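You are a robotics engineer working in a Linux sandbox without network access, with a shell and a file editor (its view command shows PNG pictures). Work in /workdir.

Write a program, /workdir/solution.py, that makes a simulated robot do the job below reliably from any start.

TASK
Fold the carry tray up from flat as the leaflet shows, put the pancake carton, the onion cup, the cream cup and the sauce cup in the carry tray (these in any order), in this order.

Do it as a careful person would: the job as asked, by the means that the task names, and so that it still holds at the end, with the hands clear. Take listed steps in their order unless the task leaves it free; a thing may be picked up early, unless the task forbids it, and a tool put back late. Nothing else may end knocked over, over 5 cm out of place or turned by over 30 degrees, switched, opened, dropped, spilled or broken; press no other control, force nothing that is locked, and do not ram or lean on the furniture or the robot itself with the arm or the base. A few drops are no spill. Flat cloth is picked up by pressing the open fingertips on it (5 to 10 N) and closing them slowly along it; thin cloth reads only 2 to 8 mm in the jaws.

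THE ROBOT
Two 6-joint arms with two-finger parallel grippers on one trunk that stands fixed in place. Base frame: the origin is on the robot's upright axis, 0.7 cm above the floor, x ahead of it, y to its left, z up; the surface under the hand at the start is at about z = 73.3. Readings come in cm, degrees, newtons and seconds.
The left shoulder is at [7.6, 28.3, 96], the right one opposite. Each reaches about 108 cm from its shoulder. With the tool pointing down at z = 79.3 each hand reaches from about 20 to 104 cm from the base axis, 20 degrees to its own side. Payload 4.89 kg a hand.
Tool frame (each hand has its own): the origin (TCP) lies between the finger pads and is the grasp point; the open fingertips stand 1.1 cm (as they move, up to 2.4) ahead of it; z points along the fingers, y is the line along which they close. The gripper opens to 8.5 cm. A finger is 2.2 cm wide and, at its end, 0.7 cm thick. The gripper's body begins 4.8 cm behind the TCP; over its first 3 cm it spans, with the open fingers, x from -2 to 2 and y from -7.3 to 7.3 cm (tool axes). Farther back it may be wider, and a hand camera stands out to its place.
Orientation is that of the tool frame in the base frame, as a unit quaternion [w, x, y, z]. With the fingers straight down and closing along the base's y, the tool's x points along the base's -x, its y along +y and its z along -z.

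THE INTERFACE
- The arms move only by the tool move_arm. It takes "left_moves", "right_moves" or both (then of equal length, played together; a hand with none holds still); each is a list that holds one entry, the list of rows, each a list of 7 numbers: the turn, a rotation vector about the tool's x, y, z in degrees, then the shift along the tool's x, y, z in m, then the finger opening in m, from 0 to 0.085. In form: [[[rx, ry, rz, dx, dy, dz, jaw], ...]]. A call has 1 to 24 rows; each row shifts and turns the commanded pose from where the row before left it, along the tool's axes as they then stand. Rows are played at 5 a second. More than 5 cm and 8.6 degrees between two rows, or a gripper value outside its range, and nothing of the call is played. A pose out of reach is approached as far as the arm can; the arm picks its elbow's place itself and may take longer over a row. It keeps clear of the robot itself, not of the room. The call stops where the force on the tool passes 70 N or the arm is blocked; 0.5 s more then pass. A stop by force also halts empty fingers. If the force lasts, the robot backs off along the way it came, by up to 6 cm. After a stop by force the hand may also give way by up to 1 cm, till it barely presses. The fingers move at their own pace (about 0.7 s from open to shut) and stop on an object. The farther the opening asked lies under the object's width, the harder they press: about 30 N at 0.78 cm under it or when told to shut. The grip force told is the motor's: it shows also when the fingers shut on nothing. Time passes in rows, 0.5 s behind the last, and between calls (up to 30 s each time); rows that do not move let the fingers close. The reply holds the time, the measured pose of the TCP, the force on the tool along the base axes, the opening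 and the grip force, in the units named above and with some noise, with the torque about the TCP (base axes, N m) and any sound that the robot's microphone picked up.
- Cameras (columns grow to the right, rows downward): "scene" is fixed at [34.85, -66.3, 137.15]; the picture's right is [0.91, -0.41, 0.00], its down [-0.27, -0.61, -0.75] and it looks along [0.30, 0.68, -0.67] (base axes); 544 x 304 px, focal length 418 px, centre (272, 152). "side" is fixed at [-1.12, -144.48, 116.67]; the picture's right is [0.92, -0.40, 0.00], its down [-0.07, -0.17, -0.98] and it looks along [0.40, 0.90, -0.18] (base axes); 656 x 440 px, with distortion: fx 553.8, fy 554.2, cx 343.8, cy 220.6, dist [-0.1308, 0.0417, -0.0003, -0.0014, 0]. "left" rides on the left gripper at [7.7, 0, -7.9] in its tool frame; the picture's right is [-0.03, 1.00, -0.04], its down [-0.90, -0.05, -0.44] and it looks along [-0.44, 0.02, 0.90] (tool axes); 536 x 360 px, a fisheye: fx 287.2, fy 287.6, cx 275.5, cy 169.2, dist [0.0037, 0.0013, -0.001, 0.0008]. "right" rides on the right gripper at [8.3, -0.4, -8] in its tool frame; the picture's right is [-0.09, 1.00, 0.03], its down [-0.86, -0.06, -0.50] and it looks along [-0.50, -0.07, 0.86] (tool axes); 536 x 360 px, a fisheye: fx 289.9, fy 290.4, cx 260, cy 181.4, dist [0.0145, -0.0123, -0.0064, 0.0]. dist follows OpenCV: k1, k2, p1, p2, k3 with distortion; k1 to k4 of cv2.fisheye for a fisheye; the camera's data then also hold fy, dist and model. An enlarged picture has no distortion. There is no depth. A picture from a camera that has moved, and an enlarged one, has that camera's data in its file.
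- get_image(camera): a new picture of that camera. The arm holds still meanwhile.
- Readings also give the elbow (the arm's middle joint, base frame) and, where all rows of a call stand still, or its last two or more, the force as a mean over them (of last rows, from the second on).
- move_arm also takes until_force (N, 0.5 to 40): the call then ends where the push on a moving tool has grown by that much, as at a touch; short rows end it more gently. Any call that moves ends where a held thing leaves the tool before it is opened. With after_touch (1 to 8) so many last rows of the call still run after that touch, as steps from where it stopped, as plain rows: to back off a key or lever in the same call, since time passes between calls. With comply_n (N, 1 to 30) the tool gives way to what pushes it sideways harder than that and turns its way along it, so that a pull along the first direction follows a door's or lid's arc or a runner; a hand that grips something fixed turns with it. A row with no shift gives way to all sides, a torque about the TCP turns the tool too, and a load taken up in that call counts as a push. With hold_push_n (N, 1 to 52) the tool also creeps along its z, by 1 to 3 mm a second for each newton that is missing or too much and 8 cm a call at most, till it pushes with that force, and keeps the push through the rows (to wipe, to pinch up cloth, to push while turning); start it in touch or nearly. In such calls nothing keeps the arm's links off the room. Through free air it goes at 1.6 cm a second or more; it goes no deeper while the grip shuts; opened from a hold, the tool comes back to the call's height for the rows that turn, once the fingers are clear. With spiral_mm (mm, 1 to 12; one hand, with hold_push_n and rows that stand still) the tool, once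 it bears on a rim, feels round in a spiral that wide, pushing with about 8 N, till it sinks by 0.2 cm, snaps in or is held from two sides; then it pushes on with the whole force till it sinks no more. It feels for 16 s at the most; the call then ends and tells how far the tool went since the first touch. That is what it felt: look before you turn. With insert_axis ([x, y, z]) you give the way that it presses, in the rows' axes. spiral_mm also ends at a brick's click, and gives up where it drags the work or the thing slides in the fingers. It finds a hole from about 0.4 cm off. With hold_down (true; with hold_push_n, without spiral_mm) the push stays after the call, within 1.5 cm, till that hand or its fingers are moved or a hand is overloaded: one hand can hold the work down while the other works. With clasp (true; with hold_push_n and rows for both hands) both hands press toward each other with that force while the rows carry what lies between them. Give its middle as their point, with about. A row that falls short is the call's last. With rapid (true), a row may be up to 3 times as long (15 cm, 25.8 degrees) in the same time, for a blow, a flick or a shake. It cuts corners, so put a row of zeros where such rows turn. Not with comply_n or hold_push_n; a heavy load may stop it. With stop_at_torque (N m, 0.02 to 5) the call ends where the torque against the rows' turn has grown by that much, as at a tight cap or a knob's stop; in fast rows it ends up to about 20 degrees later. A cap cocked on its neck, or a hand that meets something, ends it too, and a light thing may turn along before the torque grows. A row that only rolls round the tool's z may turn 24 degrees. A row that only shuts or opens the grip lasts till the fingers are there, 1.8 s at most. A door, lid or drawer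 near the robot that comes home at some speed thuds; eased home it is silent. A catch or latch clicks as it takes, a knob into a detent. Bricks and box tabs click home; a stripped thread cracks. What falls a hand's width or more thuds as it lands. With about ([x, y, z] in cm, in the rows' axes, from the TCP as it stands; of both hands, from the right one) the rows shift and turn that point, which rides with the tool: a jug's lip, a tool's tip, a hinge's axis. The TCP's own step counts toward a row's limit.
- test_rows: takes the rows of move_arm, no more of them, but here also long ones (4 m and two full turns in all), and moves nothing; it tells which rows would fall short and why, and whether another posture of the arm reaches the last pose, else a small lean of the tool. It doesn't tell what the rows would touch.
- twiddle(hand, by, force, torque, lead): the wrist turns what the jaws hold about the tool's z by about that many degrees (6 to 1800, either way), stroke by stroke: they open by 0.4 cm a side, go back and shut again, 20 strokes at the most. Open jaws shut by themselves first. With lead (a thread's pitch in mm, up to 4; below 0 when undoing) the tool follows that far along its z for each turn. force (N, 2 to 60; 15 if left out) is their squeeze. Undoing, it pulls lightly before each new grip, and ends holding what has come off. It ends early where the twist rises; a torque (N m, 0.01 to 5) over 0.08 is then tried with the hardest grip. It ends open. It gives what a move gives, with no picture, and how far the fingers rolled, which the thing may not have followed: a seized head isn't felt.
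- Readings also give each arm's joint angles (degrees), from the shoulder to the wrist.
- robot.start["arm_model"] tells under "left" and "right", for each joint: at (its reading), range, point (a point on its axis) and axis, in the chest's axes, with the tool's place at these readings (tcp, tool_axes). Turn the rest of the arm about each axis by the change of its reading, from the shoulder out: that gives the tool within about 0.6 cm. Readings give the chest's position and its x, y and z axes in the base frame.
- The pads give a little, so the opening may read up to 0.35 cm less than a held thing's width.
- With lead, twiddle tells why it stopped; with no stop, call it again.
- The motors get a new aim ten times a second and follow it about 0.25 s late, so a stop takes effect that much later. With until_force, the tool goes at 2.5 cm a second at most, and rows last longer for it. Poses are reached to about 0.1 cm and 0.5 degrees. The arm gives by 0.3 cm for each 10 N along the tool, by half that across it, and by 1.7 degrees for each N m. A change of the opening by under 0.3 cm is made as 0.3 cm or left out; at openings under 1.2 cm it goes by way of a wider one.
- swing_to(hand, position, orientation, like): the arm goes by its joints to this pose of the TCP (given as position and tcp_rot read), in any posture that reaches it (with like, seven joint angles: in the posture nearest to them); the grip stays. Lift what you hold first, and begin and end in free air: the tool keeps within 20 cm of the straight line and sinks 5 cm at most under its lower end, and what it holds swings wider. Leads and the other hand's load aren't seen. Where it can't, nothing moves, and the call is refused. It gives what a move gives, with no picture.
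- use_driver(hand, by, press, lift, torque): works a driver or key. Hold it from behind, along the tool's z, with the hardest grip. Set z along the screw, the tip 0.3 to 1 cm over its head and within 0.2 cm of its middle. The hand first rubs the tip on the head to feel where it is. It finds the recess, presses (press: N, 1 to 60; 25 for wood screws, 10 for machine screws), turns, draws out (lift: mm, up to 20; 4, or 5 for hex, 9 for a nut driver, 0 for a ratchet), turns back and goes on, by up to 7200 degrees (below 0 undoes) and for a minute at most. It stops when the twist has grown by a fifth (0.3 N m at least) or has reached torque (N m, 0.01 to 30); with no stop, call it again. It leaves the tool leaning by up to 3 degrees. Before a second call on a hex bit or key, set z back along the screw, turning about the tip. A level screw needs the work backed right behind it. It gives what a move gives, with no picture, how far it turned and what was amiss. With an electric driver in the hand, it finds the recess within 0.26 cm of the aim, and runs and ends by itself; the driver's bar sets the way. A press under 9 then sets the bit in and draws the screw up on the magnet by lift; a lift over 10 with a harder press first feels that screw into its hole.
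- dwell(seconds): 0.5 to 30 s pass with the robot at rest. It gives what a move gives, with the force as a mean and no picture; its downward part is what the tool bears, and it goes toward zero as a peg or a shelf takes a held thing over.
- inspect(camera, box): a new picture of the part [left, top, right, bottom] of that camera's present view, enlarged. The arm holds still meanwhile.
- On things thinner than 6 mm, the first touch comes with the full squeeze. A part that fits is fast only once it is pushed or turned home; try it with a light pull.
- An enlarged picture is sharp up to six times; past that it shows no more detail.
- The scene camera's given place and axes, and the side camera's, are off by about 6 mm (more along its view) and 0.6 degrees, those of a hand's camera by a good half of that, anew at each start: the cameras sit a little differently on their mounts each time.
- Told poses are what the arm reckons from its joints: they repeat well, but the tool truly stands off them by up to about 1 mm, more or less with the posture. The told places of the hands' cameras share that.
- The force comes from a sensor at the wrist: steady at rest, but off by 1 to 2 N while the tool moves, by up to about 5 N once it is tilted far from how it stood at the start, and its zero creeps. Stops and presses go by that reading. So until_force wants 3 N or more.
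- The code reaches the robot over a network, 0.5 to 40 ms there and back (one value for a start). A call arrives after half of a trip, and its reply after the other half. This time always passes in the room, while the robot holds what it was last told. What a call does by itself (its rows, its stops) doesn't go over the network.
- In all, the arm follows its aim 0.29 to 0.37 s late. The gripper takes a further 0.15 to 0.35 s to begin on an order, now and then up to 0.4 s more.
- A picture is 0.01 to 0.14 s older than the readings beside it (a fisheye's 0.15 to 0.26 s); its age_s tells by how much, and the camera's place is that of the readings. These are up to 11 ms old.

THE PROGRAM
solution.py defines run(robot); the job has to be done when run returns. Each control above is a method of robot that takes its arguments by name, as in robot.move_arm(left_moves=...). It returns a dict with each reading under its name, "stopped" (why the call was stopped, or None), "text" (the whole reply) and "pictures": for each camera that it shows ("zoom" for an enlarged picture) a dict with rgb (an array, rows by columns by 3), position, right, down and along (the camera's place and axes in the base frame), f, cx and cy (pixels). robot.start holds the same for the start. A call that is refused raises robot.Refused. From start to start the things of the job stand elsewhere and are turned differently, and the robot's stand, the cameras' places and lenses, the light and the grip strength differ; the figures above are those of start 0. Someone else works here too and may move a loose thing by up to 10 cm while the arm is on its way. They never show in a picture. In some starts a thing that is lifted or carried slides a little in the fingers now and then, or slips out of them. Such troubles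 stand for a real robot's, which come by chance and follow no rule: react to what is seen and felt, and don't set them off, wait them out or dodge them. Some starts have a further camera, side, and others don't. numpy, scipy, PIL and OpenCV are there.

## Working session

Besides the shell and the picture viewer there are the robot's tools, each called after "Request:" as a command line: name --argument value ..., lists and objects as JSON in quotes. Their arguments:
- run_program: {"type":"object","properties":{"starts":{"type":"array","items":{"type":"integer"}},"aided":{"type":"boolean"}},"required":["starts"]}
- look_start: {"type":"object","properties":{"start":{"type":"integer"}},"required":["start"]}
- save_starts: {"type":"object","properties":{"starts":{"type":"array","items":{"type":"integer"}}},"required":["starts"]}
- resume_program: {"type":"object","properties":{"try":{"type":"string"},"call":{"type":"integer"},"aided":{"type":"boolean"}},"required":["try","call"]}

Start 0 reads:
time: 0.0
left_position: [63.35, 35.29, 104.27]
left_tcp_rot: [-0.001, 0.0, 1.0, 0.0]
left_contact_force: [0.0, 0.0, 0.0]
left_moment: [0.0, 0.0, 0.0]
left_gripper_width: 8.53
left_grip_force: 0.0
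left_joint angles: [-6.7, 11.0, 0.0, 92.7, 103.6, 90.0, -6.7]
left_elbow: [14.09, 42.2, 137.68]
right_position: [64.03, -19.19, 97.56]
right_tcp_rot: [0.0, 0.0, 1.0, 0.0]
right_contact_force: [0.0, 0.0, 0.0]
right_moment: [0.0, 0.0, 0.0]
right_gripper_width: 8.53
right_grip_force: 0.1
right_joint angles: [9.0, 19.7, 0.0, 91.6, 111.3, 90.0, 9.0]
right_elbow: [20.11, -39.09, 136.0]
chest position: [0.0, 0.0, 95.99]
chest axes: [[1.0, 0.0, 0.0], [0.0, 1.0, 0.0], [0.0, 0.0, 1.0]]
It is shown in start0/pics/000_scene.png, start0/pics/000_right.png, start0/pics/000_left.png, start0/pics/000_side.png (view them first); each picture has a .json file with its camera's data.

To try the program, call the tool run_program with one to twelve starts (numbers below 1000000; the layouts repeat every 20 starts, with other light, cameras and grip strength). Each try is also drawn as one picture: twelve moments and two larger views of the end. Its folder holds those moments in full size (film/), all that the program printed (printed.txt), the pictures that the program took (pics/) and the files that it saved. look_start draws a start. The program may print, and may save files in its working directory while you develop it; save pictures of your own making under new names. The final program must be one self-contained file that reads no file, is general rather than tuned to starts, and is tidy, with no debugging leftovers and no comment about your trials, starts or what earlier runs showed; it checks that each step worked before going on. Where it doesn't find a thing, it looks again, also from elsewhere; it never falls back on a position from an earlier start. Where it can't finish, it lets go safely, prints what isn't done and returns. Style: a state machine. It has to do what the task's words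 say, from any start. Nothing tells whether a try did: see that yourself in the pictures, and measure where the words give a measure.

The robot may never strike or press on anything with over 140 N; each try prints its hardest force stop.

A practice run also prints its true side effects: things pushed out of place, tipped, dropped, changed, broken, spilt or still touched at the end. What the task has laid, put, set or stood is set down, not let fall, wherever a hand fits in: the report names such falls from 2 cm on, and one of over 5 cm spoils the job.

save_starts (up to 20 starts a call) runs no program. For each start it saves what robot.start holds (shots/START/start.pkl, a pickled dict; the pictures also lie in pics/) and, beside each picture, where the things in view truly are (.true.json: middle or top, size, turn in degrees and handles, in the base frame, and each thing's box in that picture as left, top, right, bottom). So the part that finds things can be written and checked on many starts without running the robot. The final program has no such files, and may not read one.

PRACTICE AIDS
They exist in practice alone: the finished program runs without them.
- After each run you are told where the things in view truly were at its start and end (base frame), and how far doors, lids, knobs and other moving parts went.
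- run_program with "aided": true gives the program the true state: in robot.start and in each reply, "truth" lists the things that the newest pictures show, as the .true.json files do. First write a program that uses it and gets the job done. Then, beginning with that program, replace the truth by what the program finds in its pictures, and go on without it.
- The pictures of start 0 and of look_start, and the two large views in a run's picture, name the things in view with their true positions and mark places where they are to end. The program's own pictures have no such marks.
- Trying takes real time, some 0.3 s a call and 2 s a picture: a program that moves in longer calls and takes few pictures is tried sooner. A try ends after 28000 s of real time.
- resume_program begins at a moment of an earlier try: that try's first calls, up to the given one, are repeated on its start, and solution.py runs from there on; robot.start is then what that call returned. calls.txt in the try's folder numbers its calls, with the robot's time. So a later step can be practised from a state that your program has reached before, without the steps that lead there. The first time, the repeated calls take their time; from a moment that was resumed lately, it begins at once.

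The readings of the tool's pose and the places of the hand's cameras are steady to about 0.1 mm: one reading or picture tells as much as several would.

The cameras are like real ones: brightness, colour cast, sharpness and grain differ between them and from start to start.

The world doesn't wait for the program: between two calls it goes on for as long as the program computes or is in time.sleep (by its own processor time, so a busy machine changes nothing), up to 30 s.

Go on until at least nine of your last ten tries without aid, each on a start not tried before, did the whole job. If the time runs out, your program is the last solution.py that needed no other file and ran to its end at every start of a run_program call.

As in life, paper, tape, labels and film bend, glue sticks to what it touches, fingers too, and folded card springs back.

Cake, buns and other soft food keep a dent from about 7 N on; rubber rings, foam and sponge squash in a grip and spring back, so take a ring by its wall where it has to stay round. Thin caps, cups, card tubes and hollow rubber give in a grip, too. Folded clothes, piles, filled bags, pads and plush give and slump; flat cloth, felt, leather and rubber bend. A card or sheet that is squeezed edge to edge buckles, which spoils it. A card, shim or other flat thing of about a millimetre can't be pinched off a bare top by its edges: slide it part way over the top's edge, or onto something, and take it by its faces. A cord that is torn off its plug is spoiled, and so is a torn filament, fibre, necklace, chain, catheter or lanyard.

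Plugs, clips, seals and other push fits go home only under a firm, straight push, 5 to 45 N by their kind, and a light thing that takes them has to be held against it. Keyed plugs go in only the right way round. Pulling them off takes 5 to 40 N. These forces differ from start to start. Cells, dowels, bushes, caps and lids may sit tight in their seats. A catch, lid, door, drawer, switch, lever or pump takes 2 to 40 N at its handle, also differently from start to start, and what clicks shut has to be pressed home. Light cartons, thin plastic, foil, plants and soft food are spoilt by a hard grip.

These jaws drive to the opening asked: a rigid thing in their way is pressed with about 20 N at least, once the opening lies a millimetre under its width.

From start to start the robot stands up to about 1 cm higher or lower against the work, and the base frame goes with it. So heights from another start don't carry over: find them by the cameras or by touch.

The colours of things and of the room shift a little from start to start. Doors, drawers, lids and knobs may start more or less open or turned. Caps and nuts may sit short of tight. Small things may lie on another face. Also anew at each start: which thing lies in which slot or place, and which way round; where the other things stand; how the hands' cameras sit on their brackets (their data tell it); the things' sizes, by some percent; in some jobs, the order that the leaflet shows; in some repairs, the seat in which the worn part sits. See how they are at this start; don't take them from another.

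```bash
cd /workdir; ls -laR . | head -50; cat start0/pics/*.json; nproc; free -g; python3 -c "import cv2, scipy, numpy; print(cv2.__version__, scipy.__version__, numpy.__version__)"
```

```text
.:
total 16
drwxr-xr-x  4 agent agent 4096 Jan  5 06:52 .
drwxr-xr-x 22 root  root  4096 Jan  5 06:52 ..
drwxr-xr-x  2 agent agent 4096 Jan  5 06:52 pics
drwxr-xr-x  3 agent agent 4096 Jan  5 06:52 start0

./pics:
total 8
drwxr-xr-x 2 agent agent 4096 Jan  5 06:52 .
drwxr-xr-x 4 agent agent 4096 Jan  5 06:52 ..

./start0:
total 12
drwxr-xr-x 3 agent agent 4096 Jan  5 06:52 .
drwxr-xr-x 4 agent agent 4096 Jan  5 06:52 ..
drwxr-xr-x 2 agent agent 4096 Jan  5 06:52 pics

./start0/pics:
total 1256
drwxr-xr-x 2 agent agent   4096 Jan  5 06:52 .
drwxr-xr-x 3 agent agent   4096 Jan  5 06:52 ..
-rw-r--r-- 1 agent agent    271 Jan  1  1970 000_left.json
-rw-r--r-- 1 agent agent 313821 Jan  1  1970 000_left.png
-rw-r--r-- 1 agent agent    273 Jan  1  1970 000_right.json
-rw-r--r-- 1 agent agent 226823 Jan  1  1970 000_right.png
-rw-r--r-- 1 agent agent    193 Jan  1  1970 000_scene.json
-rw-r--r-- 1 agent agent 272705 Jan  1  1970 000_scene.png
-rw-r--r-- 1 agent agent    273 Jan  1  1970 000_side.json
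-rw-r--r-- 1 agent agent 441259 Jan  1  1970 000_side.png
{"position": [55.72, 35.25, 112.09], "right": [0.0344, 0.9985, 0.0417], "down": [0.8968, -0.0492, 0.4396], "along": [0.4411, 0.0224, -0.8972], "f": 287.2, "cx": 275.5, "cy": 169.2, "fy": 287.6, "dist": [0.0037, 0.0013, -0.001, 0.0008], "model": "fisheye", "age_s": 0.187}{"position": [55.71, -19.54, 105.71], "right": [0.0888, 0.9956, -0.0274], "down": [0.8613, -0.0629, 0.5042], "along": [0.5003, -0.0683, -0.8632], "f": 289.9, "cx": 260.0, "cy": 181.4, "fy": 290.4, "dist": [0.0145, -0.0123, -0.0064, 0.0], "model": "fisheye", "age_s": 0.221}{"position": [34.85, -66.3, 137.15], "right": [0.9139, -0.406, 0.0], "down": [-0.2704, -0.6085, -0.7461], "along": [0.303, 0.6818, -0.6658], "f": 417.6, "cx": 272.0, "cy": 152.0, "age_s": 0.11}{"position": [-1.12, -144.48, 116.67], "right": [0.9154, -0.4026, 0.0], "down": [-0.0735, -0.1672, -0.9832], "along": [0.3958, 0.9, -0.1826], "f": 553.8, "cx": 343.8, "cy": 220.6, "fy": 554.2, "dist": [-0.1308, 0.0417, -0.0003, -0.0014, 0], "model": "radial", "age_s": 0.1}2
               total        used        free      shared  buff/cache   available
Mem:               3           0           3           0           0           3
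Swap:              0           0           0
4.12.0 1.16.1 2.3.5
```

View /workdir/start0/pics/000_scene.png

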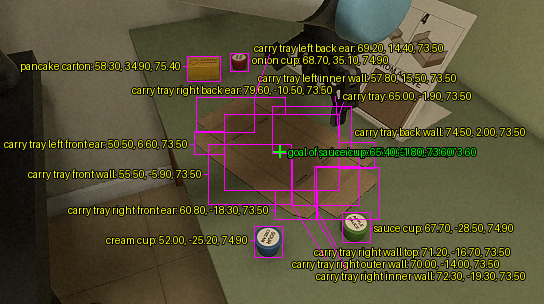

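View /workdir/start0/pics/000_right.png

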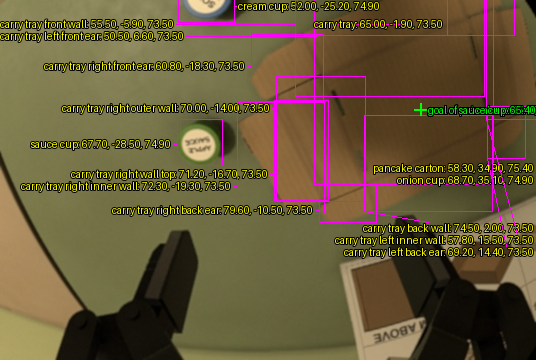

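View /workdir/start0/pics/000_left.png

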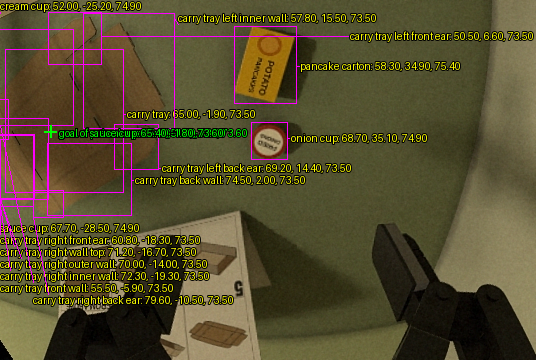

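View /workdir/start0/pics/000_side.png

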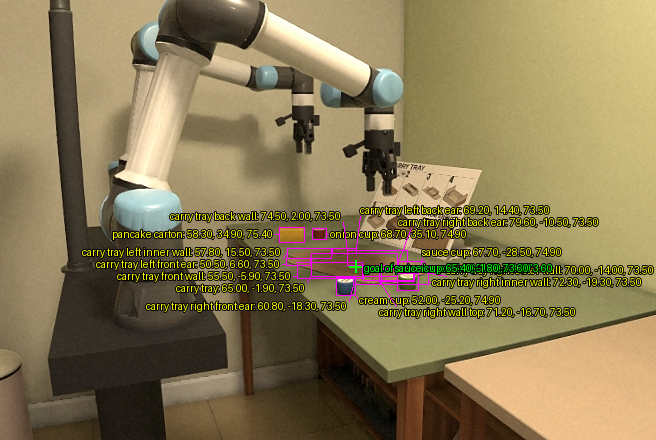

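Request:
save_starts --starts '[0,1,2,3,4,5,6,7,8,9,10,11,12,13,14,15,16,17,18,19]'

```text
shots/0: start.pkl, pics/000_scene.true.json, pics/000_right.true.json, pics/000_left.true.json, pics/000_side.true.json
shots/1: start.pkl, pics/000_scene.true.json, pics/000_right.true.json, pics/000_left.true.json, pics/000_side.true.json
shots/2: start.pkl, pics/000_scene.true.json, pics/000_right.true.json, pics/000_left.true.json, pics/000_side.true.json
shots/3: start.pkl, pics/000_scene.true.json, pics/000_right.true.json, pics/000_left.true.json, pics/000_side.true.json
shots/4: start.pkl, pics/000_scene.true.json, pics/000_right.true.json, pics/000_left.true.json, pics/000_side.true.json
shots/5: start.pkl, pics/000_scene.true.json, pics/000_right.true.json, pics/000_left.true.json, pics/000_side.true.json
shots/6: start.pkl, pics/000_scene.true.json, pics/000_right.true.json, pics/000_left.true.json, pics/000_side.true.json
shots/7: start.pkl, pics/000_scene.true.json, pics/000_right.true.json, pics/000_left.true.json, pics/000_side.true.json
shots/8: start.pkl, pics/000_scene.true.json, pics/000_right.true.json, pics/000_left.true.json, pics/000_side.true.json
shots/9: start.pkl, pics/000_scene.true.json, pics/000_right.true.json, pics/000_left.true.json, pics/000_side.true.json
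shots/10: start.pkl, pics/000_scene.true.json, pics/000_right.true.json, pics/000_left.true.json, pics/000_side.true.json
shots/11: start.pkl, pics/000_scene.true.json, pics/000_right.true.json, pics/000_left.true.json, pics/000_side.true.json
shots/12: start.pkl, pics/000_scene.true.json, pics/000_right.true.json, pics/000_left.true.json, pics/000_side.true.json
shots/13: start.pkl, pics/000_scene.true.json, pics/000_right.true.json, pics/000_left.true.json, pics/000_side.true.json
shots/14: start.pkl, pics/000_scene.true.json, pics/000_right.true.json, pics/000_left.true.json, pics/000_side.true.json
shots/15: start.pkl, pics/000_scene.true.json, pics/000_right.true.json, pics/000_left.true.json, pics/000_side.true.json
shots/16: start.pkl, pics/000_scene.true.json, pics/000_right.true.json, pics/000_left.true.json, pics/000_side.true.json
shots/17: start.pkl, pics/000_scene.true.json, pics/000_right.true.json, pics/000_left.true.json, pics/000_side.true.json
shots/18: start.pkl, pics/000_scene.true.json, pics/000_right.true.json, pics/000_left.true.json, pics/000_side.true.json
shots/19: start.pkl, pics/000_scene.true.json, pics/000_right.true.json, pics/000_left.true.json, pics/000_side.true.json
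```

```bash
cd /workdir; ls shots/0 shots/0/pics; cat shots/0/pics/000_scene.true.json; echo; python3 -c "
import pickle
d=pickle.load(open('shots/0/start.pkl','rb'))
for k,v in d.items():
    if k=='pictures':
        for c,p in v.items(): print(c,{a:(b.shape if a=='rgb' else b) for a,b in p.items()})
    else: print(k,v)
"
```

```text
shots/0:
pics
start.pkl

shots/0/pics:
000_left.json
000_left.png
000_left.true.json
000_right.json
000_right.png
000_right.true.json
000_scene.json
000_scene.png
000_scene.true.json
000_side.json
000_side.png
000_side.true.json
{"time_s": 0.0, "things": [{"name": "carry tray", "centre": [65.0, -1.9, 73.5], "size": [20.8, 15.3, 0.3], "yaw": -67.0, "tilt": 0, "foot_top_z": [73.3, 73.6], "box": [224, 114, 339, 190]}, {"name": "pancake carton", "centre": [58.3, 34.9, 75.4], "size": [8.5, 5.2, 4.3], "yaw": -18.0, "tilt": 0, "foot_top_z": [73.3, 77.6], "box": [187, 56, 220, 81]}, {"name": "carry tray inside", "top": [65.4, -1.8, 73.6], "size": [16.4, 12.7], "yaw": -67.0}, {"name": "onion cup", "centre": [68.7, 35.1, 74.9], "size": [4.9, 4.9, 3.2], "yaw": -116.0, "tilt": 0, "foot_top_z": [73.3, 76.5], "box": [230, 53, 248, 71]}, {"name": "cream cup", "centre": [52.0, -25.2, 74.9], "size": [4.9, 4.9, 3.2], "yaw": -137.0, "tilt": 0, "foot_top_z": [73.3, 76.5], "box": [254, 226, 282, 257]}, {"name": "sauce cup", "centre": [67.7, -28.5, 74.9], "size": [4.9, 4.9, 3.2], "yaw": -86.0, "tilt": 0, "foot_top_z": [73.3, 76.5], "box": [342, 212, 370, 242]}, {"name": "carry tray right front ear", "centre": [60.8, -18.3, 73.5], "handles": [[62.4, -20.9, 73.5]], "moves": "turns", "axis": [-0.92, -0.38, 0.0], "pivot": [59.3, -15.2, 73.5], "now": 0.0, "shut_open": [90.0, 0.0], "box": [275, 190, 317, 219]}, {"name": "carry tray right wall top", "centre": [71.2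, -16.7, 73.5], "moves": "turns", "axis": [-0.92, -0.38, 0.0], "pivot": [71.0, -16.3, 73.5], "now": 0.0, "shut_open": [90.0, 0.0], "box": [314, 166, 359, 205]}, {"name": "carry tray right outer wall", "centre": [70.0, -14.0, 73.5], "moves": "turns", "axis": [-0.92, -0.38, 0.0], "pivot": [69.0, -11.6, 73.5], "now": 0.0, "shut_open": [90.0, 0.0], "box": [292, 154, 359, 205]}, {"name": "carry tray right inner wall", "centre": [72.3, -19.3, 73.5], "handles": [[72.9, -21.0, 73.5]], "moves": "turns", "axis": [-0.92, -0.38, 0.0], "pivot": [71.3, -17.0, 73.5], "now": 0.0, "shut_open": [90.0, 0.0], "box": [316, 167, 379, 219]}, {"name": "carry tray front wall", "centre": [55.5, -5.9, 73.5], "moves": "turns", "axis": [-0.38, 0.92, 0.0], "pivot": [57.9, -4.9, 73.5], "now": 0.0, "shut_open": [90.0, 0.0], "box": [208, 144, 291, 204]}, {"name": "carry tray right back ear", "centre": [79.6, -10.5, 73.5], "handles": [[80.3, -13.5, 73.5]], "moves": "turns", "axis": [-0.92, -0.38, 0.0], "pivot": [78.5, -7.3, 73.5], "now": 0.0, "shut_open": [90.0, 0.0], "box": [339, 142, 374, 168]}, {"name": "carry tray back wall", "centre": [74.5, 2.0, 73.5], "moves": "turns", "axis": [0.38, -0.92, 0.0], "pivot": [72.1, 1.0, 73.5], "now": 0.0, "shut_open": [90.0, 0.0], "box": [272, 106, 351, 153]}, {"name": "carry tray left inner wall", "centre": [57.8, 15.5, 73.5], "handles": [[57.1, 17.1, 73.5]], "moves": "turns", "axis": [0.92, 0.38, 0.0], "pivot": [58.8, 13.1, 73.5], "now": 0.0, "shut_open": [90.0, 0.0], "box": [196, 97, 254, 132]}, {"name": "carry tray left back ear", "centre": [69.2, 14.4, 73.5], "handles": [[67.6, 17.0, 73.5]], "moves": "turns", "axis": [0.92, 0.38, 0.0], "pivot": [70.7, 11.4, 73.5], "now": 0.0, "shut_open": [90.0, 0.0], "box": [254, 97, 285, 114]}, {"name": "carry tray left front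 ear", "centre": [50.5, 6.6, 73.5], "handles": [[49.8, 9.6, 73.5]], "moves": "turns", "axis": [0.92, 0.38, 0.0], "pivot": [51.6, 3.4, 73.5], "now": 0.0, "shut_open": [90.0, 0.0], "box": [194, 131, 224, 154]}]}
stopped None
text time: 0.0
left_position: [63.35, 35.29, 104.27]
left_tcp_rot: [-0.001, 0.0, 1.0, 0.0]
left_contact_force: [0.0, 0.0, 0.0]
left_moment: [0.0, 0.0, 0.0]
left_gripper_width: 8.53
left_grip_force: 0.0
left_joint angles: [-6.7, 11.0, 0.0, 92.7, 103.6, 90.0, -6.7]
left_elbow: [14.09, 42.2, 137.68]
right_position: [64.03, -19.19, 97.56]
right_tcp_rot: [0.0, 0.0, 1.0, 0.0]
right_contact_force: [0.0, 0.0, 0.0]
right_moment: [0.0, 0.0, 0.0]
right_gripper_width: 8.53
right_grip_force: 0.1
right_joint angles: [9.0, 19.7, 0.0, 91.6, 111.3, 90.0, 9.0]
right_elbow: [20.11, -39.09, 136.0]
chest position: [0.0, 0.0, 95.99]
chest axes: [[1.0, 0.0, 0.0], [0.0, 1.0, 0.0], [0.0, 0.0, 1.0]]
time 0.0
left_position [63.35, 35.29, 104.27]
left_tcp_rot [-0.001, 0.0, 1.0, 0.0]
left_contact_force [0.0, 0.0, 0.0]
left_moment [0.0, 0.0, 0.0]
left_gripper_width 8.53
left_grip_force 0.0
left_joint angles [-6.7, 11.0, 0.0, 92.7, 103.6, 90.0, -6.7]
left_elbow [14.09, 42.2, 137.68]
right_position [64.03, -19.19, 97.56]
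right_tcp_rot [0.0, 0.0, 1.0, 0.0]
right_contact_force [0.0, 0.0, 0.0]
right_moment [0.0, 0.0, 0.0]
right_gripper_width 8.53
right_grip_force 0.1
right_joint angles [9.0, 19.7, 0.0, 91.6, 111.3, 90.0, 9.0]
right_elbow [20.11, -39.09, 136.0]
chest position [0.0, 0.0, 95.99]
chest axes [[1.0, 0.0, 0.0], [0.0, 1.0, 0.0], [0.0, 0.0, 1.0]]
scene {'position': array([ 34.85, -66.3 , 137.15]), 'right': array([ 0.9139, -0.406 ,  0.    ]), 'down': array([-0.2704, -0.6085, -0.7461]), 'along': array([ 0.303 ,  0.6818, -0.6658]), 'f': 417.6, 'cx': 272.0, 'cy': 152.0, 'age_s': 0.11, 'rgb': (304, 544, 3)}
right {'position': array([ 55.71, -19.54, 105.71]), 'right': array([ 0.0888,  0.9956, -0.0274]), 'down': array([ 0.8613, -0.0629,  0.5042]), 'along': array([ 0.5003, -0.0683, -0.8632]), 'f': 289.9, 'cx': 260.0, 'cy': 181.4, 'fy': 290.4, 'dist': array([ 0.0145, -0.0123, -0.0064,  0.    ]), 'model': 'fisheye', 'age_s': 0.221, 'rgb': (360, 536, 3)}
left {'position': array([ 55.72,  35.25, 112.09]), 'right': array([0.0344, 0.9985, 0.0417]), 'down': array([ 0.8968, -0.0492,  0.4396]), 'along': array([ 0.4411,  0.0224, -0.8972]), 'f': 287.2, 'cx': 275.5, 'cy': 169.2, 'fy': 287.6, 'dist': array([ 0.0037,  0.0013, -0.001 ,  0.0008]), 'model': 'fisheye', 'age_s': 0.187, 'rgb': (360, 536, 3)}
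side {'position': array([  -1.12, -144.48,  116.67]), 'right': array([ 0.9154, -0.4026,  0.    ]), 'down': array([-0.0735, -0.1672, -0.9832]), 'along': array([ 0.3958,  0.9   , -0.1826]), 'f': 553.8, 'cx': 343.8, 'cy': 220.6, 'fy': 554.2, 'dist': array([-0.1308,  0.0417, -0.0003, -0.0014,  0.    ]), 'model': 'radial', 'age_s': 0.1, 'rgb': (440, 656, 3)}
arm_model {'left': {'at': [-6.7, 10.98, 0.0, 92.68, 103.6, 90.05, -6.72], 'range': [[-170.0, 170.0], [-95.0, 112.0], [0.0, 0.0], [2.0, 164.0], [-66.0, 273.0], [-170.0, 170.0], [-175.0, 175.0]], 'point': [[6.0, 42.0, 0.0], [7.61, 28.29, 0.0], [7.61, 28.29, 0.0], [14.12, 42.25, 41.72], [51.95, 46.69, 32.47], [53.43, 34.08, 32.47], [63.36, 35.25, 22.46]], 'axis': [[0.0, 0.0, -1.0], [-0.1167, 0.9932, 0.0], [0.0, 0.0, 0.0], [-0.1167, 0.9932, 0.0], [0.1167, -0.9932, 0.0], [0.9932, 0.1167, -0.0009], [0.001, -0.0007, 1.0]], 'slides': [False, False, False, False, False, False, False], 'tcp': [63.34, 35.26, 8.26], 'tool_axes': [[-1.0, 0.0003, 0.001], [0.0003, 1.0, 0.0007], [-0.001, 0.0007, -1.0]]}, 'right': {'at': [9.02, 19.72, 0.0, 91.58, 111.29, 89.99, 9.03], 'range': [[-170.0, 170.0], [-95.0, 112.0], [0.0, 0.0], [2.0, 164.0], [-66.0, 273.0], [-170.0, 170.0], [-175.0, 175.0]], 'point': [[6.0, -42.0, 0.0], [3.84, -28.37, 0.0], [3.84, -28.37, 0.0], [20.06, -39.06, 40.01], [56.13, -33.33, 25.77], [54.13, -20.79, 25.77], [64.01, -19.22, 15.76]], 'axis': [[0.0, 0.0, 1.0], [-0.1568, 0.9876, 0.0], [0.0, 0.0, 0.0], [-0.1568, 0.9876, 0.0], [0.1568, -0.9876, 0.0], [-0.9876, -0.1568, 0.0002], [-0.0002, 0.0001, -1.0]], 'slides': [False, False, False, False, False, False, False], 'tcp': [64.01, -19.22, 1.56], 'tool_axes': [[-1.0, 0.0001, 0.0002], [0.0001, 1.0, 0.0001], [-0.0002, 0.0001, -1.0]]}}
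```

```bash
cd /workdir; mkdir -p tmp; python3 -c "
import pickle, json, numpy as np, cv2
ims=[]
for s in range(20):
    d=pickle.load(open(f'shots/{s}/start.pkl','rb'))
    ims.append(cv2.resize(d['pictures']['scene']['rgb'][:,:,::-1],(480,268)))
    th={}
    for c in d['pictures']:
        for t in json.load(open(f'shots/{s}/pics/000_{c}.true.json'))['things']: th[t['name']]=t
    print(s,list(d['pictures']),[p['rgb'].shape for p in d['pictures'].values()], d['left_position'],d['right_position'],d['left_tcp_rot'],d['right_tcp_rot'])
    for n in ['carry tray','pancake carton','onion cup','cream cup','sauce cup']:
        t=th.get(n)
        print('    ',n,t and (t['centre'],t['size'],t['yaw'],t['tilt'],t['foot_top_z']))
    print('    others',[n for n in th if not n.startswith('carry') and n not in ['pancake carton','onion cup','cream cup','sauce cup']])
cv2.imwrite('tmp/all_scene.png',np.vstack([np.hstack(ims[i*4:i*4+4]) for i in range(5)]))
"
```

```text
0 ['scene', 'right', 'left', 'side'] [(304, 544, 3), (360, 536, 3), (360, 536, 3), (440, 656, 3)] [63.35, 35.29, 104.27] [64.03, -19.19, 97.56] [-0.001, 0.0, 1.0, 0.0] [0.0, 0.0, 1.0, 0.0]
     carry tray ([65.0, -1.9, 73.5], [20.8, 15.3, 0.3], -67.0, 0, [73.3, 73.6])
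     pancake carton ([58.3, 34.9, 75.4], [8.5, 5.2, 4.3], -18.0, 0, [73.3, 77.6])
     onion cup ([68.7, 35.1, 74.9], [4.9, 4.9, 3.2], -116.0, 0, [73.3, 76.5])
     cream cup ([52.0, -25.2, 74.9], [4.9, 4.9, 3.2], -137.0, 0, [73.3, 76.5])
     sauce cup ([67.7, -28.5, 74.9], [4.9, 4.9, 3.2], -86.0, 0, [73.3, 76.5])
    others []
1 ['scene', 'right', 'left', 'side'] [(304, 544, 3), (360, 536, 3), (360, 536, 3), (440, 656, 3)] [44.47, 46.59, 105.82] [47.37, 2.84, 101.41] [0.0, 0.0, 1.0, 0.0] [0.002, 0.0, 1.0, 0.001]
     carry tray ([51.2, 24.8, 74.0], [19.5, 13.7, 0.3], -82.0, 0, [73.8, 74.1])
     pancake carton ([42.1, 48.8, 75.9], [8.2, 5.1, 4.2], 174.0, 0, [73.8, 78.0])
     onion cup ([58.5, 52.2, 75.5], [4.5, 4.5, 3.5], -94.0, 0, [73.8, 77.3])
     cream cup ([55.4, -8.6, 75.5], [4.5, 4.5, 3.5], -37.0, 0, [73.8, 77.3])
     sauce cup ([66.3, -9.8, 75.5], [4.5, 4.5, 3.5], -56.0, 0, [73.8, 77.3])
    others []
2 ['scene', 'right', 'left', 'side'] [(304, 544, 3), (360, 536, 3), (360, 536, 3), (440, 656, 3)] [51.86, 21.29, 102.87] [70.76, -33.09, 102.33] [0.0, 0.0, 1.0, 0.0] [0.0, 0.0, 1.0, 0.0]
     carry tray ([66.2, 5.0, 73.3], [21.4, 15.0, 0.3], -69.0, 0, [73.2, 73.5])
     pancake carton ([66.1, 35.5, 75.2], [8.7, 5.3, 4.0], -136.0, 0, [73.2, 77.2])
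     onion cup ([76.8, 32.5, 74.9], [4.5, 4.5, 3.5], -49.0, 0, [73.2, 76.7])
     cream cup ([65.4, -30.4, 74.9], [4.5, 4.5, 3.5], -93.0, 0, [73.2, 76.7])
     sauce cup ([73.9, -28.8, 74.9], [4.5, 4.5, 3.5], -96.0, 0, [73.2, 76.7])
    others []
3 ['scene', 'right', 'left', 'side'] [(304, 544, 3), (360, 536, 3), (360, 536, 3), (440, 656, 3)] [55.25, 9.81, 107.35] [55.88, -49.77, 104.03] [0.0, 0.0, 1.0, 0.0] [0.0, 0.0, 1.0, 0.0]
     carry tray ([59.8, -17.8, 73.8], [19.4, 15.0, 0.3], 103.0, 0, [73.7, 74.0])
     pancake carton ([65.2, 5.3, 75.8], [8.3, 5.1, 4.2], 155.0, 0, [73.7, 77.9])
     onion cup ([78.7, 10.9, 75.5], [4.6, 4.6, 3.6], -92.0, 0, [73.7, 77.3])
     cream cup ([49.0, -46.0, 75.5], [4.6, 4.6, 3.6], -109.0, 0, [73.7, 77.3])
     sauce cup ([60.4, -51.6, 75.5], [4.6, 4.6, 3.6], -115.0, 0, [73.7, 77.3])
    others []
4 ['scene', 'right', 'left', 'side'] [(304, 544, 3), (360, 536, 3), (360, 536, 3), (440, 656, 3)] [62.48, 41.8, 107.97] [52.91, -18.43, 99.43] [-0.001, 0.0, 1.0, 0.001] [0.0, 0.0, 1.0, 0.0]
     carry tray ([67.4, 5.1, 74.2], [20.9, 15.4, 0.3], -55.0, 0, [74.1, 74.4])
     pancake carton ([62.1, 46.7, 76.0], [9.1, 5.6, 3.7], -65.0, 0, [74.1, 77.8])
     onion cup ([69.8, 39.7, 75.9], [4.9, 4.9, 3.6], -113.0, 0, [74.1, 77.7])
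     cream cup ([58.4, -17.5, 75.9], [4.9, 4.9, 3.6], -89.0, 0, [74.1, 77.7])
     sauce cup ([72.6, -21.9, 75.9], [4.9, 4.9, 3.6], -52.0, 0, [74.1, 77.7])
    others []
5 ['scene', 'right', 'left', 'side'] [(304, 544, 3), (360, 536, 3), (360, 536, 3), (440, 656, 3)] [56.0, 2.6, 105.51] [56.01, -57.67, 100.73] [0.0, 0.0, 1.0, 0.0] [0.0, 0.0, 1.0, 0.0]
     carry tray ([59.7, -20.3, 74.4], [21.4, 15.6, 0.3], -126.0, 0, [74.2, 74.5])
     pancake carton ([65.8, 16.9, 76.2], [8.4, 5.1, 3.9], -23.0, 0, [74.2, 78.1])
     onion cup ([80.4, 10.4, 75.9], [4.8, 4.8, 3.4], -68.0, 0, [74.2, 77.6])
     cream cup ([44.7, -48.5, 75.9], [4.8, 4.8, 3.4], -75.0, 0, [74.2, 77.6])
     sauce cup ([61.7, -51.7, 75.9], [4.8, 4.8, 3.4], -113.0, 0, [74.2, 77.6])
    others []
6 ['scene', 'right', 'left', 'side'] [(304, 544, 3), (360, 536, 3), (360, 536, 3), (440, 656, 3)] [57.72, 34.42, 101.13] [57.13, -16.31, 99.85] [0.0, 0.0, 1.0, 0.0] [0.0, 0.0, 1.0, 0.0]
     carry tray ([52.5, 0.0, 74.4], [18.6, 15.6, 0.3], -91.0, 0, [74.3, 74.6])
     pancake carton ([45.8, 33.5, 76.3], [8.2, 5.0, 4.1], 147.0, 0, [74.3, 78.4])
     onion cup ([57.8, 34.6, 75.9], [4.8, 4.8, 3.2], -116.0, 0, [74.3, 77.5])
     cream cup ([45.4, -27.5, 75.9], [4.8, 4.8, 3.2], -41.0, 0, [74.3, 77.5])
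     sauce cup ([64.7, -25.7, 75.9], [4.8, 4.8, 3.2], -94.0, 0, [74.3, 77.5])
    others []
7 ['scene', 'right', 'left', 'side'] [(304, 544, 3), (360, 536, 3), (360, 536, 3), (440, 656, 3)] [69.21, 30.34, 102.26] [59.76, -14.9, 98.33] [0.0, 0.0, 1.0, 0.0] [0.0, 0.001, 1.0, 0.0]
     carry tray ([68.6, 7.6, 74.1], [19.0, 16.1, 0.3], -53.0, 0, [74.0, 74.3])
     pancake carton ([61.5, 34.9, 75.9], [9.0, 5.5, 3.8], 177.0, 0, [74.0, 77.8])
     onion cup ([74.3, 37.3, 75.8], [4.5, 4.5, 3.6], -124.0, 0, [74.0, 77.6])
     cream cup ([62.7, -28.2, 75.8], [4.5, 4.5, 3.6], -109.0, 0, [74.0, 77.6])
     sauce cup ([80.8, -22.4, 75.8], [4.5, 4.5, 3.6], -99.0, 0, [74.0, 77.6])
    others []
8 ['scene', 'right', 'left', 'side'] [(304, 544, 3), (360, 536, 3), (360, 536, 3), (440, 656, 3)] [55.1, 10.47, 103.22] [50.5, -35.28, 105.91] [0.0, 0.0, 1.0, 0.0] [0.0, 0.0, 1.0, 0.0]
     carry tray ([49.7, -3.2, 74.0], [20.5, 14.6, 0.3], -120.0, 0, [73.8, 74.1])
     pancake carton ([48.4, 21.8, 75.9], [8.8, 5.4, 4.1], -38.0, 0, [73.8, 77.9])
     onion cup ([61.9, 23.0, 75.6], [4.7, 4.7, 3.6], -100.0, 0, [73.8, 77.4])
     cream cup ([47.8, -43.0, 75.6], [4.7, 4.7, 3.6], -71.0, 0, [73.8, 77.4])
     sauce cup ([58.2, -41.9, 75.6], [4.7, 4.7, 3.6], -110.0, 0, [73.8, 77.4])
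    others ['leaflet']
9 ['scene', 'right', 'left', 'side'] [(304, 544, 3), (360, 536, 3), (360, 536, 3), (440, 656, 3)] [58.77, 15.82, 107.8] [62.52, -48.09, 106.86] [0.0, 0.0, 1.0, 0.0] [0.0, 0.001, 1.0, 0.0]
     carry tray ([54.8, -11.9, 74.3], [20.0, 15.1, 0.3], -105.0, 0, [74.1, 74.4])
     pancake carton ([54.0, 19.1, 76.2], [8.7, 5.4, 4.1], -153.0, 0, [74.1, 78.2])
     onion cup ([64.7, 21.3, 75.7], [4.4, 4.4, 3.2], -110.0, 0, [74.1, 77.3])
     cream cup ([40.9, -41.5, 75.7], [4.4, 4.4, 3.2], -97.0, 0, [74.1, 77.3])
     sauce cup ([57.1, -42.5, 75.7], [4.4, 4.4, 3.2], -120.0, 0, [74.1, 77.3])
    others []
10 ['scene', 'right', 'left', 'side'] [(304, 544, 3), (360, 536, 3), (360, 536, 3), (440, 656, 3)] [59.01, 33.37, 99.85] [55.22, -9.61, 101.79] [0.0, 0.001, 1.0, 0.001] [0.0, -0.001, 1.0, 0.0]
     carry tray ([56.5, 5.5, 73.9], [20.1, 15.7, 0.3], -92.0, 0, [73.8, 74.1])
     pancake carton ([48.3, 36.7, 75.7], [8.8, 5.4, 3.8], -96.0, 0, [73.8, 77.5])
     onion cup ([60.6, 41.0, 75.5], [5.1, 5.1, 3.5], -68.0, 0, [73.8, 77.3])
     cream cup ([51.0, -17.3, 75.5], [5.1, 5.1, 3.5], -49.0, 0, [73.8, 77.3])
     sauce cup ([72.0, -15.9, 75.5], [5.1, 5.1, 3.5], -72.0, 0, [73.8, 77.3])
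    others []
11 ['scene', 'right', 'left', 'side'] [(304, 544, 3), (360, 536, 3), (360, 536, 3), (440, 656, 3)] [56.53, 20.96, 102.63] [60.41, -28.18, 99.8] [0.001, 0.0, 1.0, 0.0] [0.0, 0.0, 1.0, 0.0]
     carry tray ([66.3, -2.6, 74.1], [20.0, 14.7, 0.3], -43.0, 0, [73.9, 74.2])
     pancake carton ([59.1, 29.6, 75.9], [8.8, 5.4, 4.0], 158.0, 0, [73.9, 77.9])
     onion cup ([69.0, 29.3, 75.5], [4.7, 4.7, 3.2], -58.0, 0, [73.9, 77.1])
     cream cup ([64.2, -29.4, 75.5], [4.7, 4.7, 3.2], -129.0, 0, [73.9, 77.1])
     sauce cup ([80.6, -29.8, 75.5], [4.7, 4.7, 3.2], -76.0, 0, [73.9, 77.1])
    others []
12 ['scene', 'right', 'left', 'side'] [(304, 544, 3), (360, 536, 3), (360, 536, 3), (440, 656, 3)] [50.66, 40.5, 101.49] [55.73, -6.11, 102.46] [0.0, 0.0, 1.0, 0.001] [0.0, 0.0, 1.0, 0.001]
     carry tray ([50.1, 13.6, 73.9], [17.8, 13.5, 0.3], -90.0, 0, [73.7, 74.0])
     pancake carton ([43.5, 41.6, 75.8], [8.3, 5.1, 4.0], 140.0, 0, [73.7, 77.8])
     onion cup ([57.9, 49.1, 75.5], [4.4, 4.4, 3.6], -68.0, 0, [73.7, 77.3])
     cream cup ([58.2, -21.1, 75.5], [4.4, 4.4, 3.6], -75.0, 0, [73.7, 77.3])
     sauce cup ([72.5, -10.8, 75.5], [4.4, 4.4, 3.6], -82.0, 0, [73.7, 77.3])
    others []
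13 ['scene', 'right', 'left', 'side'] [(304, 544, 3), (360, 536, 3), (360, 536, 3), (440, 656, 3)] [69.88, 30.55, 98.99] [50.48, -24.35, 107.29] [0.0, 0.001, 1.0, 0.0] [0.0, 0.0, 1.0, 0.0]
     carry tray ([63.7, -4.8, 73.4], [20.0, 14.6, 0.3], -80.0, 0, [73.2, 73.5])
     pancake carton ([65.5, 26.7, 75.4], [8.4, 5.1, 4.3], -98.0, 0, [73.2, 77.5])
     onion cup ([78.0, 24.5, 74.9], [4.7, 4.7, 3.4], -120.0, 0, [73.2, 76.6])
     cream cup ([54.1, -32.3, 74.9], [4.7, 4.7, 3.4], -136.0, 0, [73.2, 76.6])
     sauce cup ([67.3, -34.5, 74.9], [4.7, 4.7, 3.4], -126.0, 0, [73.2, 76.6])
    others []
14 ['scene', 'right', 'left', 'side'] [(304, 544, 3), (360, 536, 3), (360, 536, 3), (440, 656, 3)] [61.77, 38.7, 102.66] [58.64, -17.19, 106.19] [0.0, -0.001, 1.0, -0.001] [-0.001, 0.0, 1.0, 0.0]
     carry tray ([65.6, 3.4, 74.3], [19.7, 13.7, 0.3], -84.0, 0, [74.1, 74.4])
     pancake carton ([49.9, 36.2, 76.0], [8.3, 5.1, 3.8], -79.0, 0, [74.1, 77.9])
     onion cup ([66.9, 37.4, 75.9], [4.5, 4.5, 3.5], -71.0, 0, [74.1, 77.6])
     cream cup ([64.6, -25.7, 75.9], [4.5, 4.5, 3.5], -60.0, 0, [74.1, 77.6])
     sauce cup ([73.1, -27.7, 75.9], [4.5, 4.5, 3.5], -96.0, 0, [74.1, 77.6])
    others []
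15 ['scene', 'right', 'left', 'side'] [(304, 544, 3), (360, 536, 3), (360, 536, 3), (440, 656, 3)] [54.62, 24.23, 106.77] [57.78, -34.53, 100.87] [-0.001, -0.001, 1.0, -0.001] [0.0, 0.0, 1.0, 0.0]
     carry tray ([59.0, -6.3, 74.0], [18.4, 16.3, 0.3], -107.0, 0, [73.8, 74.1])
     pancake carton ([48.2, 26.0, 75.9], [8.6, 5.3, 4.1], 160.0, 0, [73.8, 78.0])
     onion cup ([70.1, 26.0, 75.5], [4.9, 4.9, 3.2], -107.0, 0, [73.8, 77.1])
     cream cup ([45.5, -30.3, 75.5], [4.9, 4.9, 3.2], -139.0, 0, [73.8, 77.1])
     sauce cup ([56.2, -33.3, 75.5], [4.9, 4.9, 3.2], -101.0, 0, [73.8, 77.1])
    others []
16 ['scene', 'right', 'left', 'side'] [(304, 544, 3), (360, 536, 3), (360, 536, 3), (440, 656, 3)] [64.04, 25.63, 106.64] [63.74, -31.83, 101.93] [-0.001, 0.0, 1.0, 0.001] [0.0, -0.001, 1.0, 0.001]
     carry tray ([63.7, -4.4, 73.3], [20.4, 15.0, 0.3], -72.0, 0, [73.1, 73.4])
     pancake carton ([57.1, 26.5, 75.2], [8.6, 5.3, 4.1], 35.0, 0, [73.1, 77.2])
     onion cup ([72.9, 21.0, 74.8], [4.8, 4.8, 3.2], -89.0, 0, [73.1, 76.4])
     cream cup ([48.9, -41.1, 74.8], [4.8, 4.8, 3.2], -117.0, 0, [73.1, 76.4])
     sauce cup ([64.7, -37.8, 74.8], [4.8, 4.8, 3.2], -89.0, 0, [73.1, 76.4])
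    others []
17 ['scene', 'right', 'left', 'side'] [(304, 544, 3), (360, 536, 3), (360, 536, 3), (440, 656, 3)] [49.96, 25.4, 109.19] [53.16, -17.82, 105.51] [0.0, 0.0, 1.0, 0.0] [0.0, 0.001, 1.0, 0.0]
     carry tray ([56.4, 2.4, 75.1], [20.2, 15.4, 0.3], -108.0, 0, [74.9, 75.2])
     pancake carton ([53.7, 31.5, 77.0], [8.9, 5.4, 4.0], 143.0, 0, [74.9, 79.0])
     onion cup ([68.2, 32.9, 76.7], [5.0, 5.0, 3.5], -66.0, 0, [74.9, 78.4])
     cream cup ([57.3, -33.2, 76.7], [5.0, 5.0, 3.5], -117.0, 0, [74.9, 78.4])
     sauce cup ([73.6, -31.6, 76.7], [5.0, 5.0, 3.5], -52.0, 0, [74.9, 78.4])
    others []
18 ['scene', 'right', 'left', 'side'] [(304, 544, 3), (360, 536, 3), (360, 536, 3), (440, 656, 3)] [63.81, 10.06, 97.24] [52.55, -41.99, 100.13] [0.0, 0.001, 1.0, 0.0] [0.0, -0.001, 1.0, 0.0]
     carry tray ([59.3, -17.9, 73.3], [19.7, 14.5, 0.3], 88.0, 0, [73.1, 73.4])
     pancake carton ([61.9, 19.7, 75.0], [9.4, 5.8, 3.7], 8.0, 0, [73.1, 76.8])
     onion cup ([73.2, 16.2, 74.8], [4.9, 4.9, 3.4], -126.0, 0, [73.1, 76.5])
     cream cup ([47.6, -43.5, 74.8], [4.9, 4.9, 3.4], -108.0, 0, [73.1, 76.5])
     sauce cup ([58.2, -42.8, 74.8], [4.9, 4.9, 3.4], -105.0, 0, [73.1, 76.5])
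    others []
19 ['scene', 'right', 'left', 'side'] [(304, 544, 3), (360, 536, 3), (360, 536, 3), (440, 656, 3)] [52.3, 20.17, 104.49] [62.49, -31.0, 97.81] [0.0, -0.001, 1.0, 0.0] [-0.002, 0.002, 1.0, 0.0]
     carry tray ([48.6, -8.5, 74.1], [19.9, 14.9, 0.3], 91.0, 0, [74.0, 74.3])
     pancake carton ([44.3, 30.7, 75.8], [8.7, 5.3, 3.7], -107.0, 0, [74.0, 77.7])
     onion cup ([54.9, 30.3, 75.6], [4.6, 4.6, 3.3], -60.0, 0, [74.0, 77.3])
     cream cup ([49.6, -33.6, 75.6], [4.6, 4.6, 3.3], -95.0, 0, [74.0, 77.3])
     sauce cup ([59.0, -29.8, 75.6], [4.6, 4.6, 3.3], -111.0, 0, [74.0, 77.3])
    others []
```

View /workdir/tmp/all_scene.png

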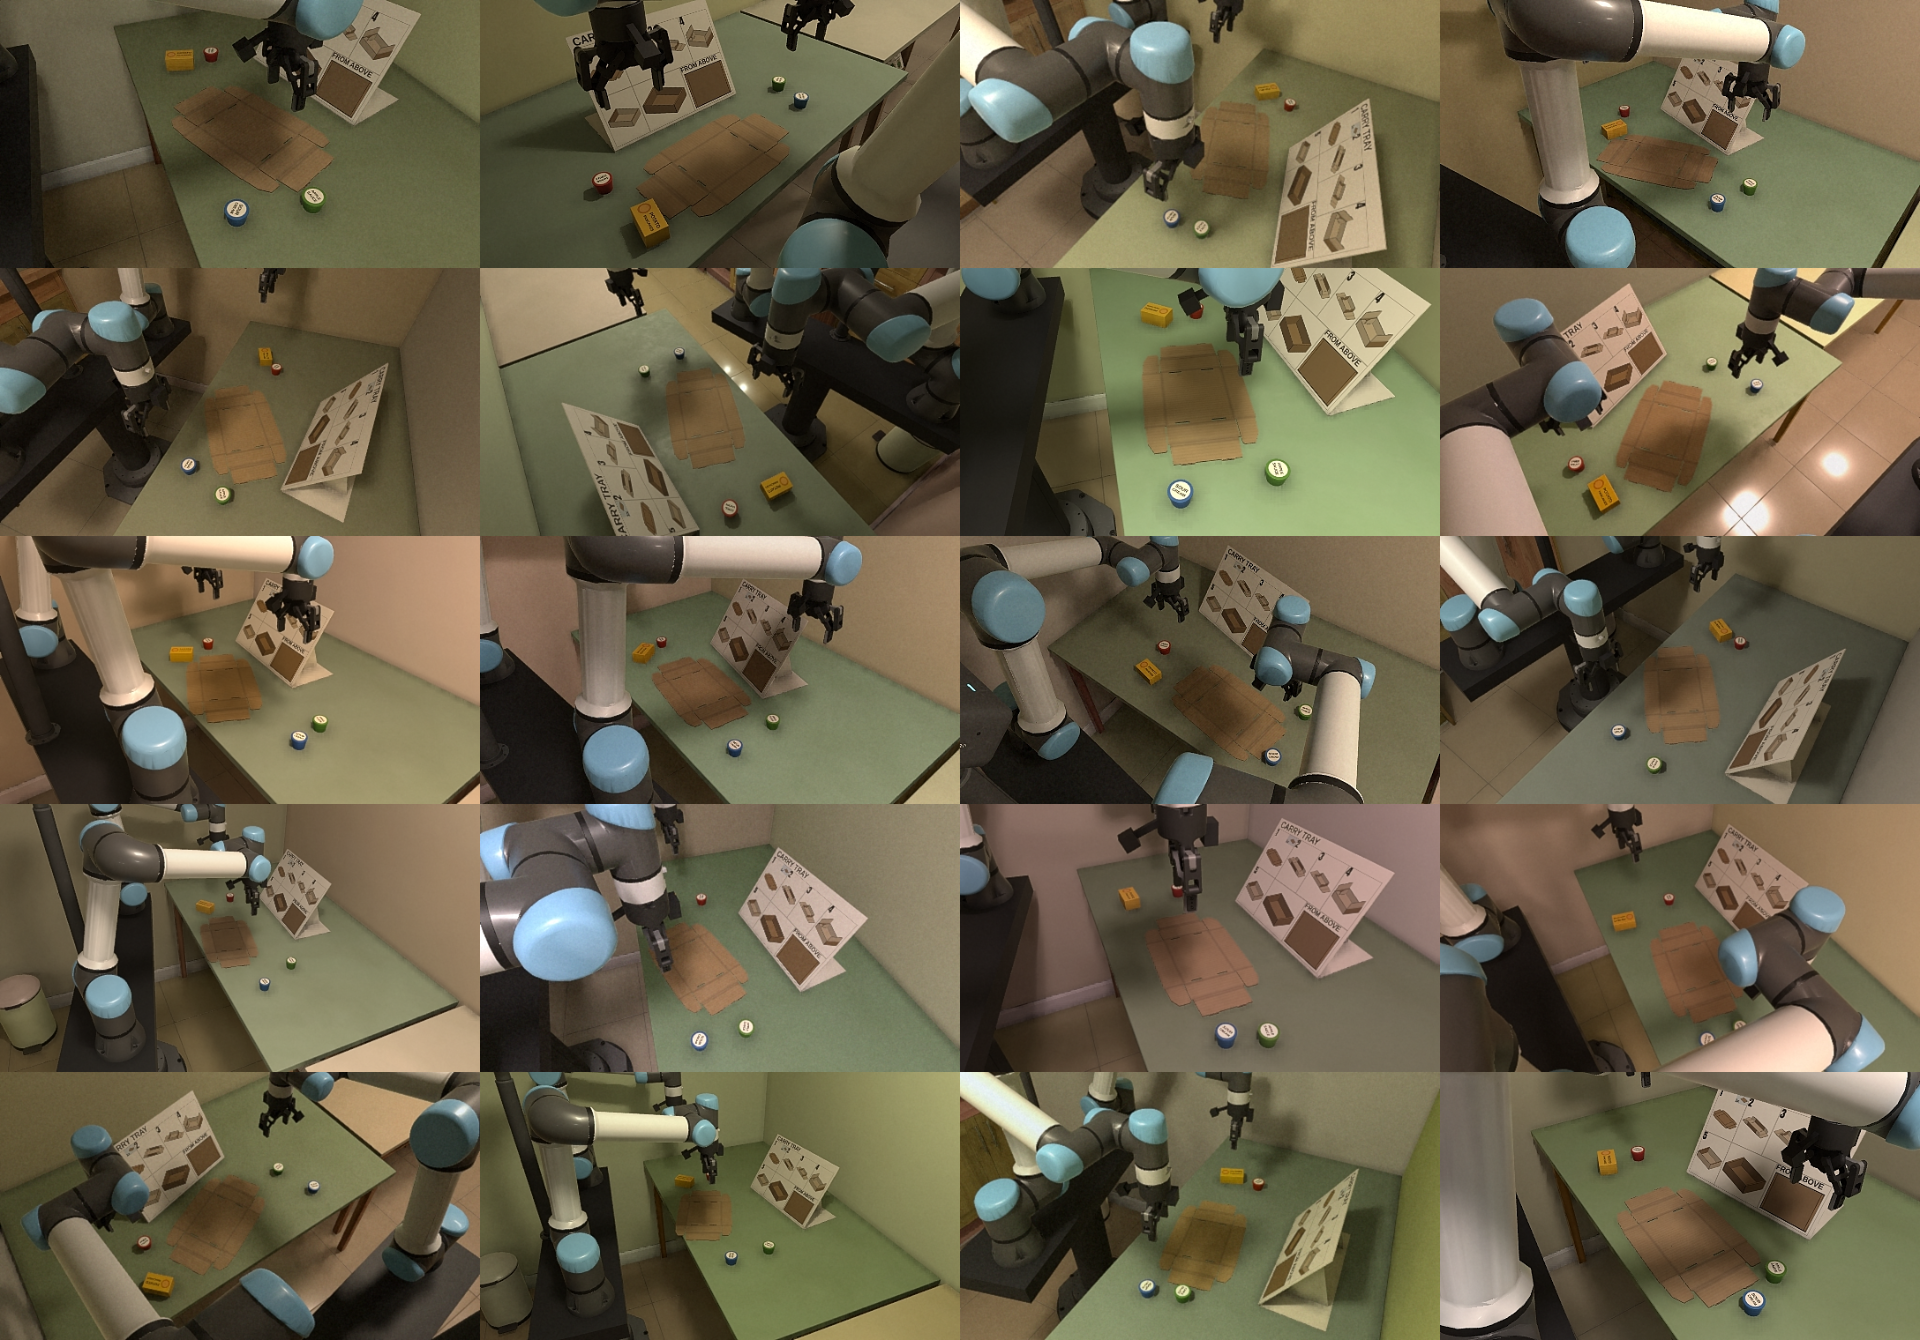

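```bash
cd /workdir; cat shots/8/pics/*.true.json | python3 -c "
import sys,re
s=sys.stdin.read()
print(re.findall(r'\{\"name\": \"leaflet.*?\}',s))"
cat > solution.py <<'EOF'
import numpy as np
def run(robot):
    r=robot.inspect(camera='scene', box=[300,0,510,200])
    print(r['text'])
    r=robot.inspect(camera='scene', box=[330,10,430,110])
    r=robot.inspect(camera='scene', box=[395,40,495,140])
    r=robot.inspect(camera='scene', box=[310,70,410,170])
    r=robot.inspect(camera='scene', box=[370,100,470,200])
    r=robot.inspect(camera='scene', box=[195,115,345,245])
    print({k:(v if k!='rgb' else v.shape) for k,v in r['pictures']['zoom'].items()})
EOF
```

```text
['{"name": "leaflet", "centre": [80.3, -2.2, 87.1], "size": [42.0, 19.3, 26.5], "yaw": -100.0, "tilt": 0, "foot_top_z": [73.8, 100.3], "box": [45, 205, 364, 420]}', '{"name": "leaflet", "centre": [80.3, -2.2, 87.1], "size": [42.0, 19.3, 26.5], "yaw": -100.0, "tilt": 0, "foot_top_z": [73.8, 100.3], "box": [302, 207, 566, 438]}', '{"name": "leaflet", "centre": [80.3, -2.2, 87.1], "size": [42.0, 19.3, 26.5], "yaw": -100.0, "tilt": 0, "foot_top_z": [73.8, 100.3], "box": [267, 48, 379, 173]}', '{"name": "leaflet", "centre": [80.3, -2.2, 87.1], "size": [42.0, 19.3, 26.5], "yaw": -100.0, "tilt": 0, "foot_top_z": [73.8, 100.3], "box": [279, -16, 502, 210]}']
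```

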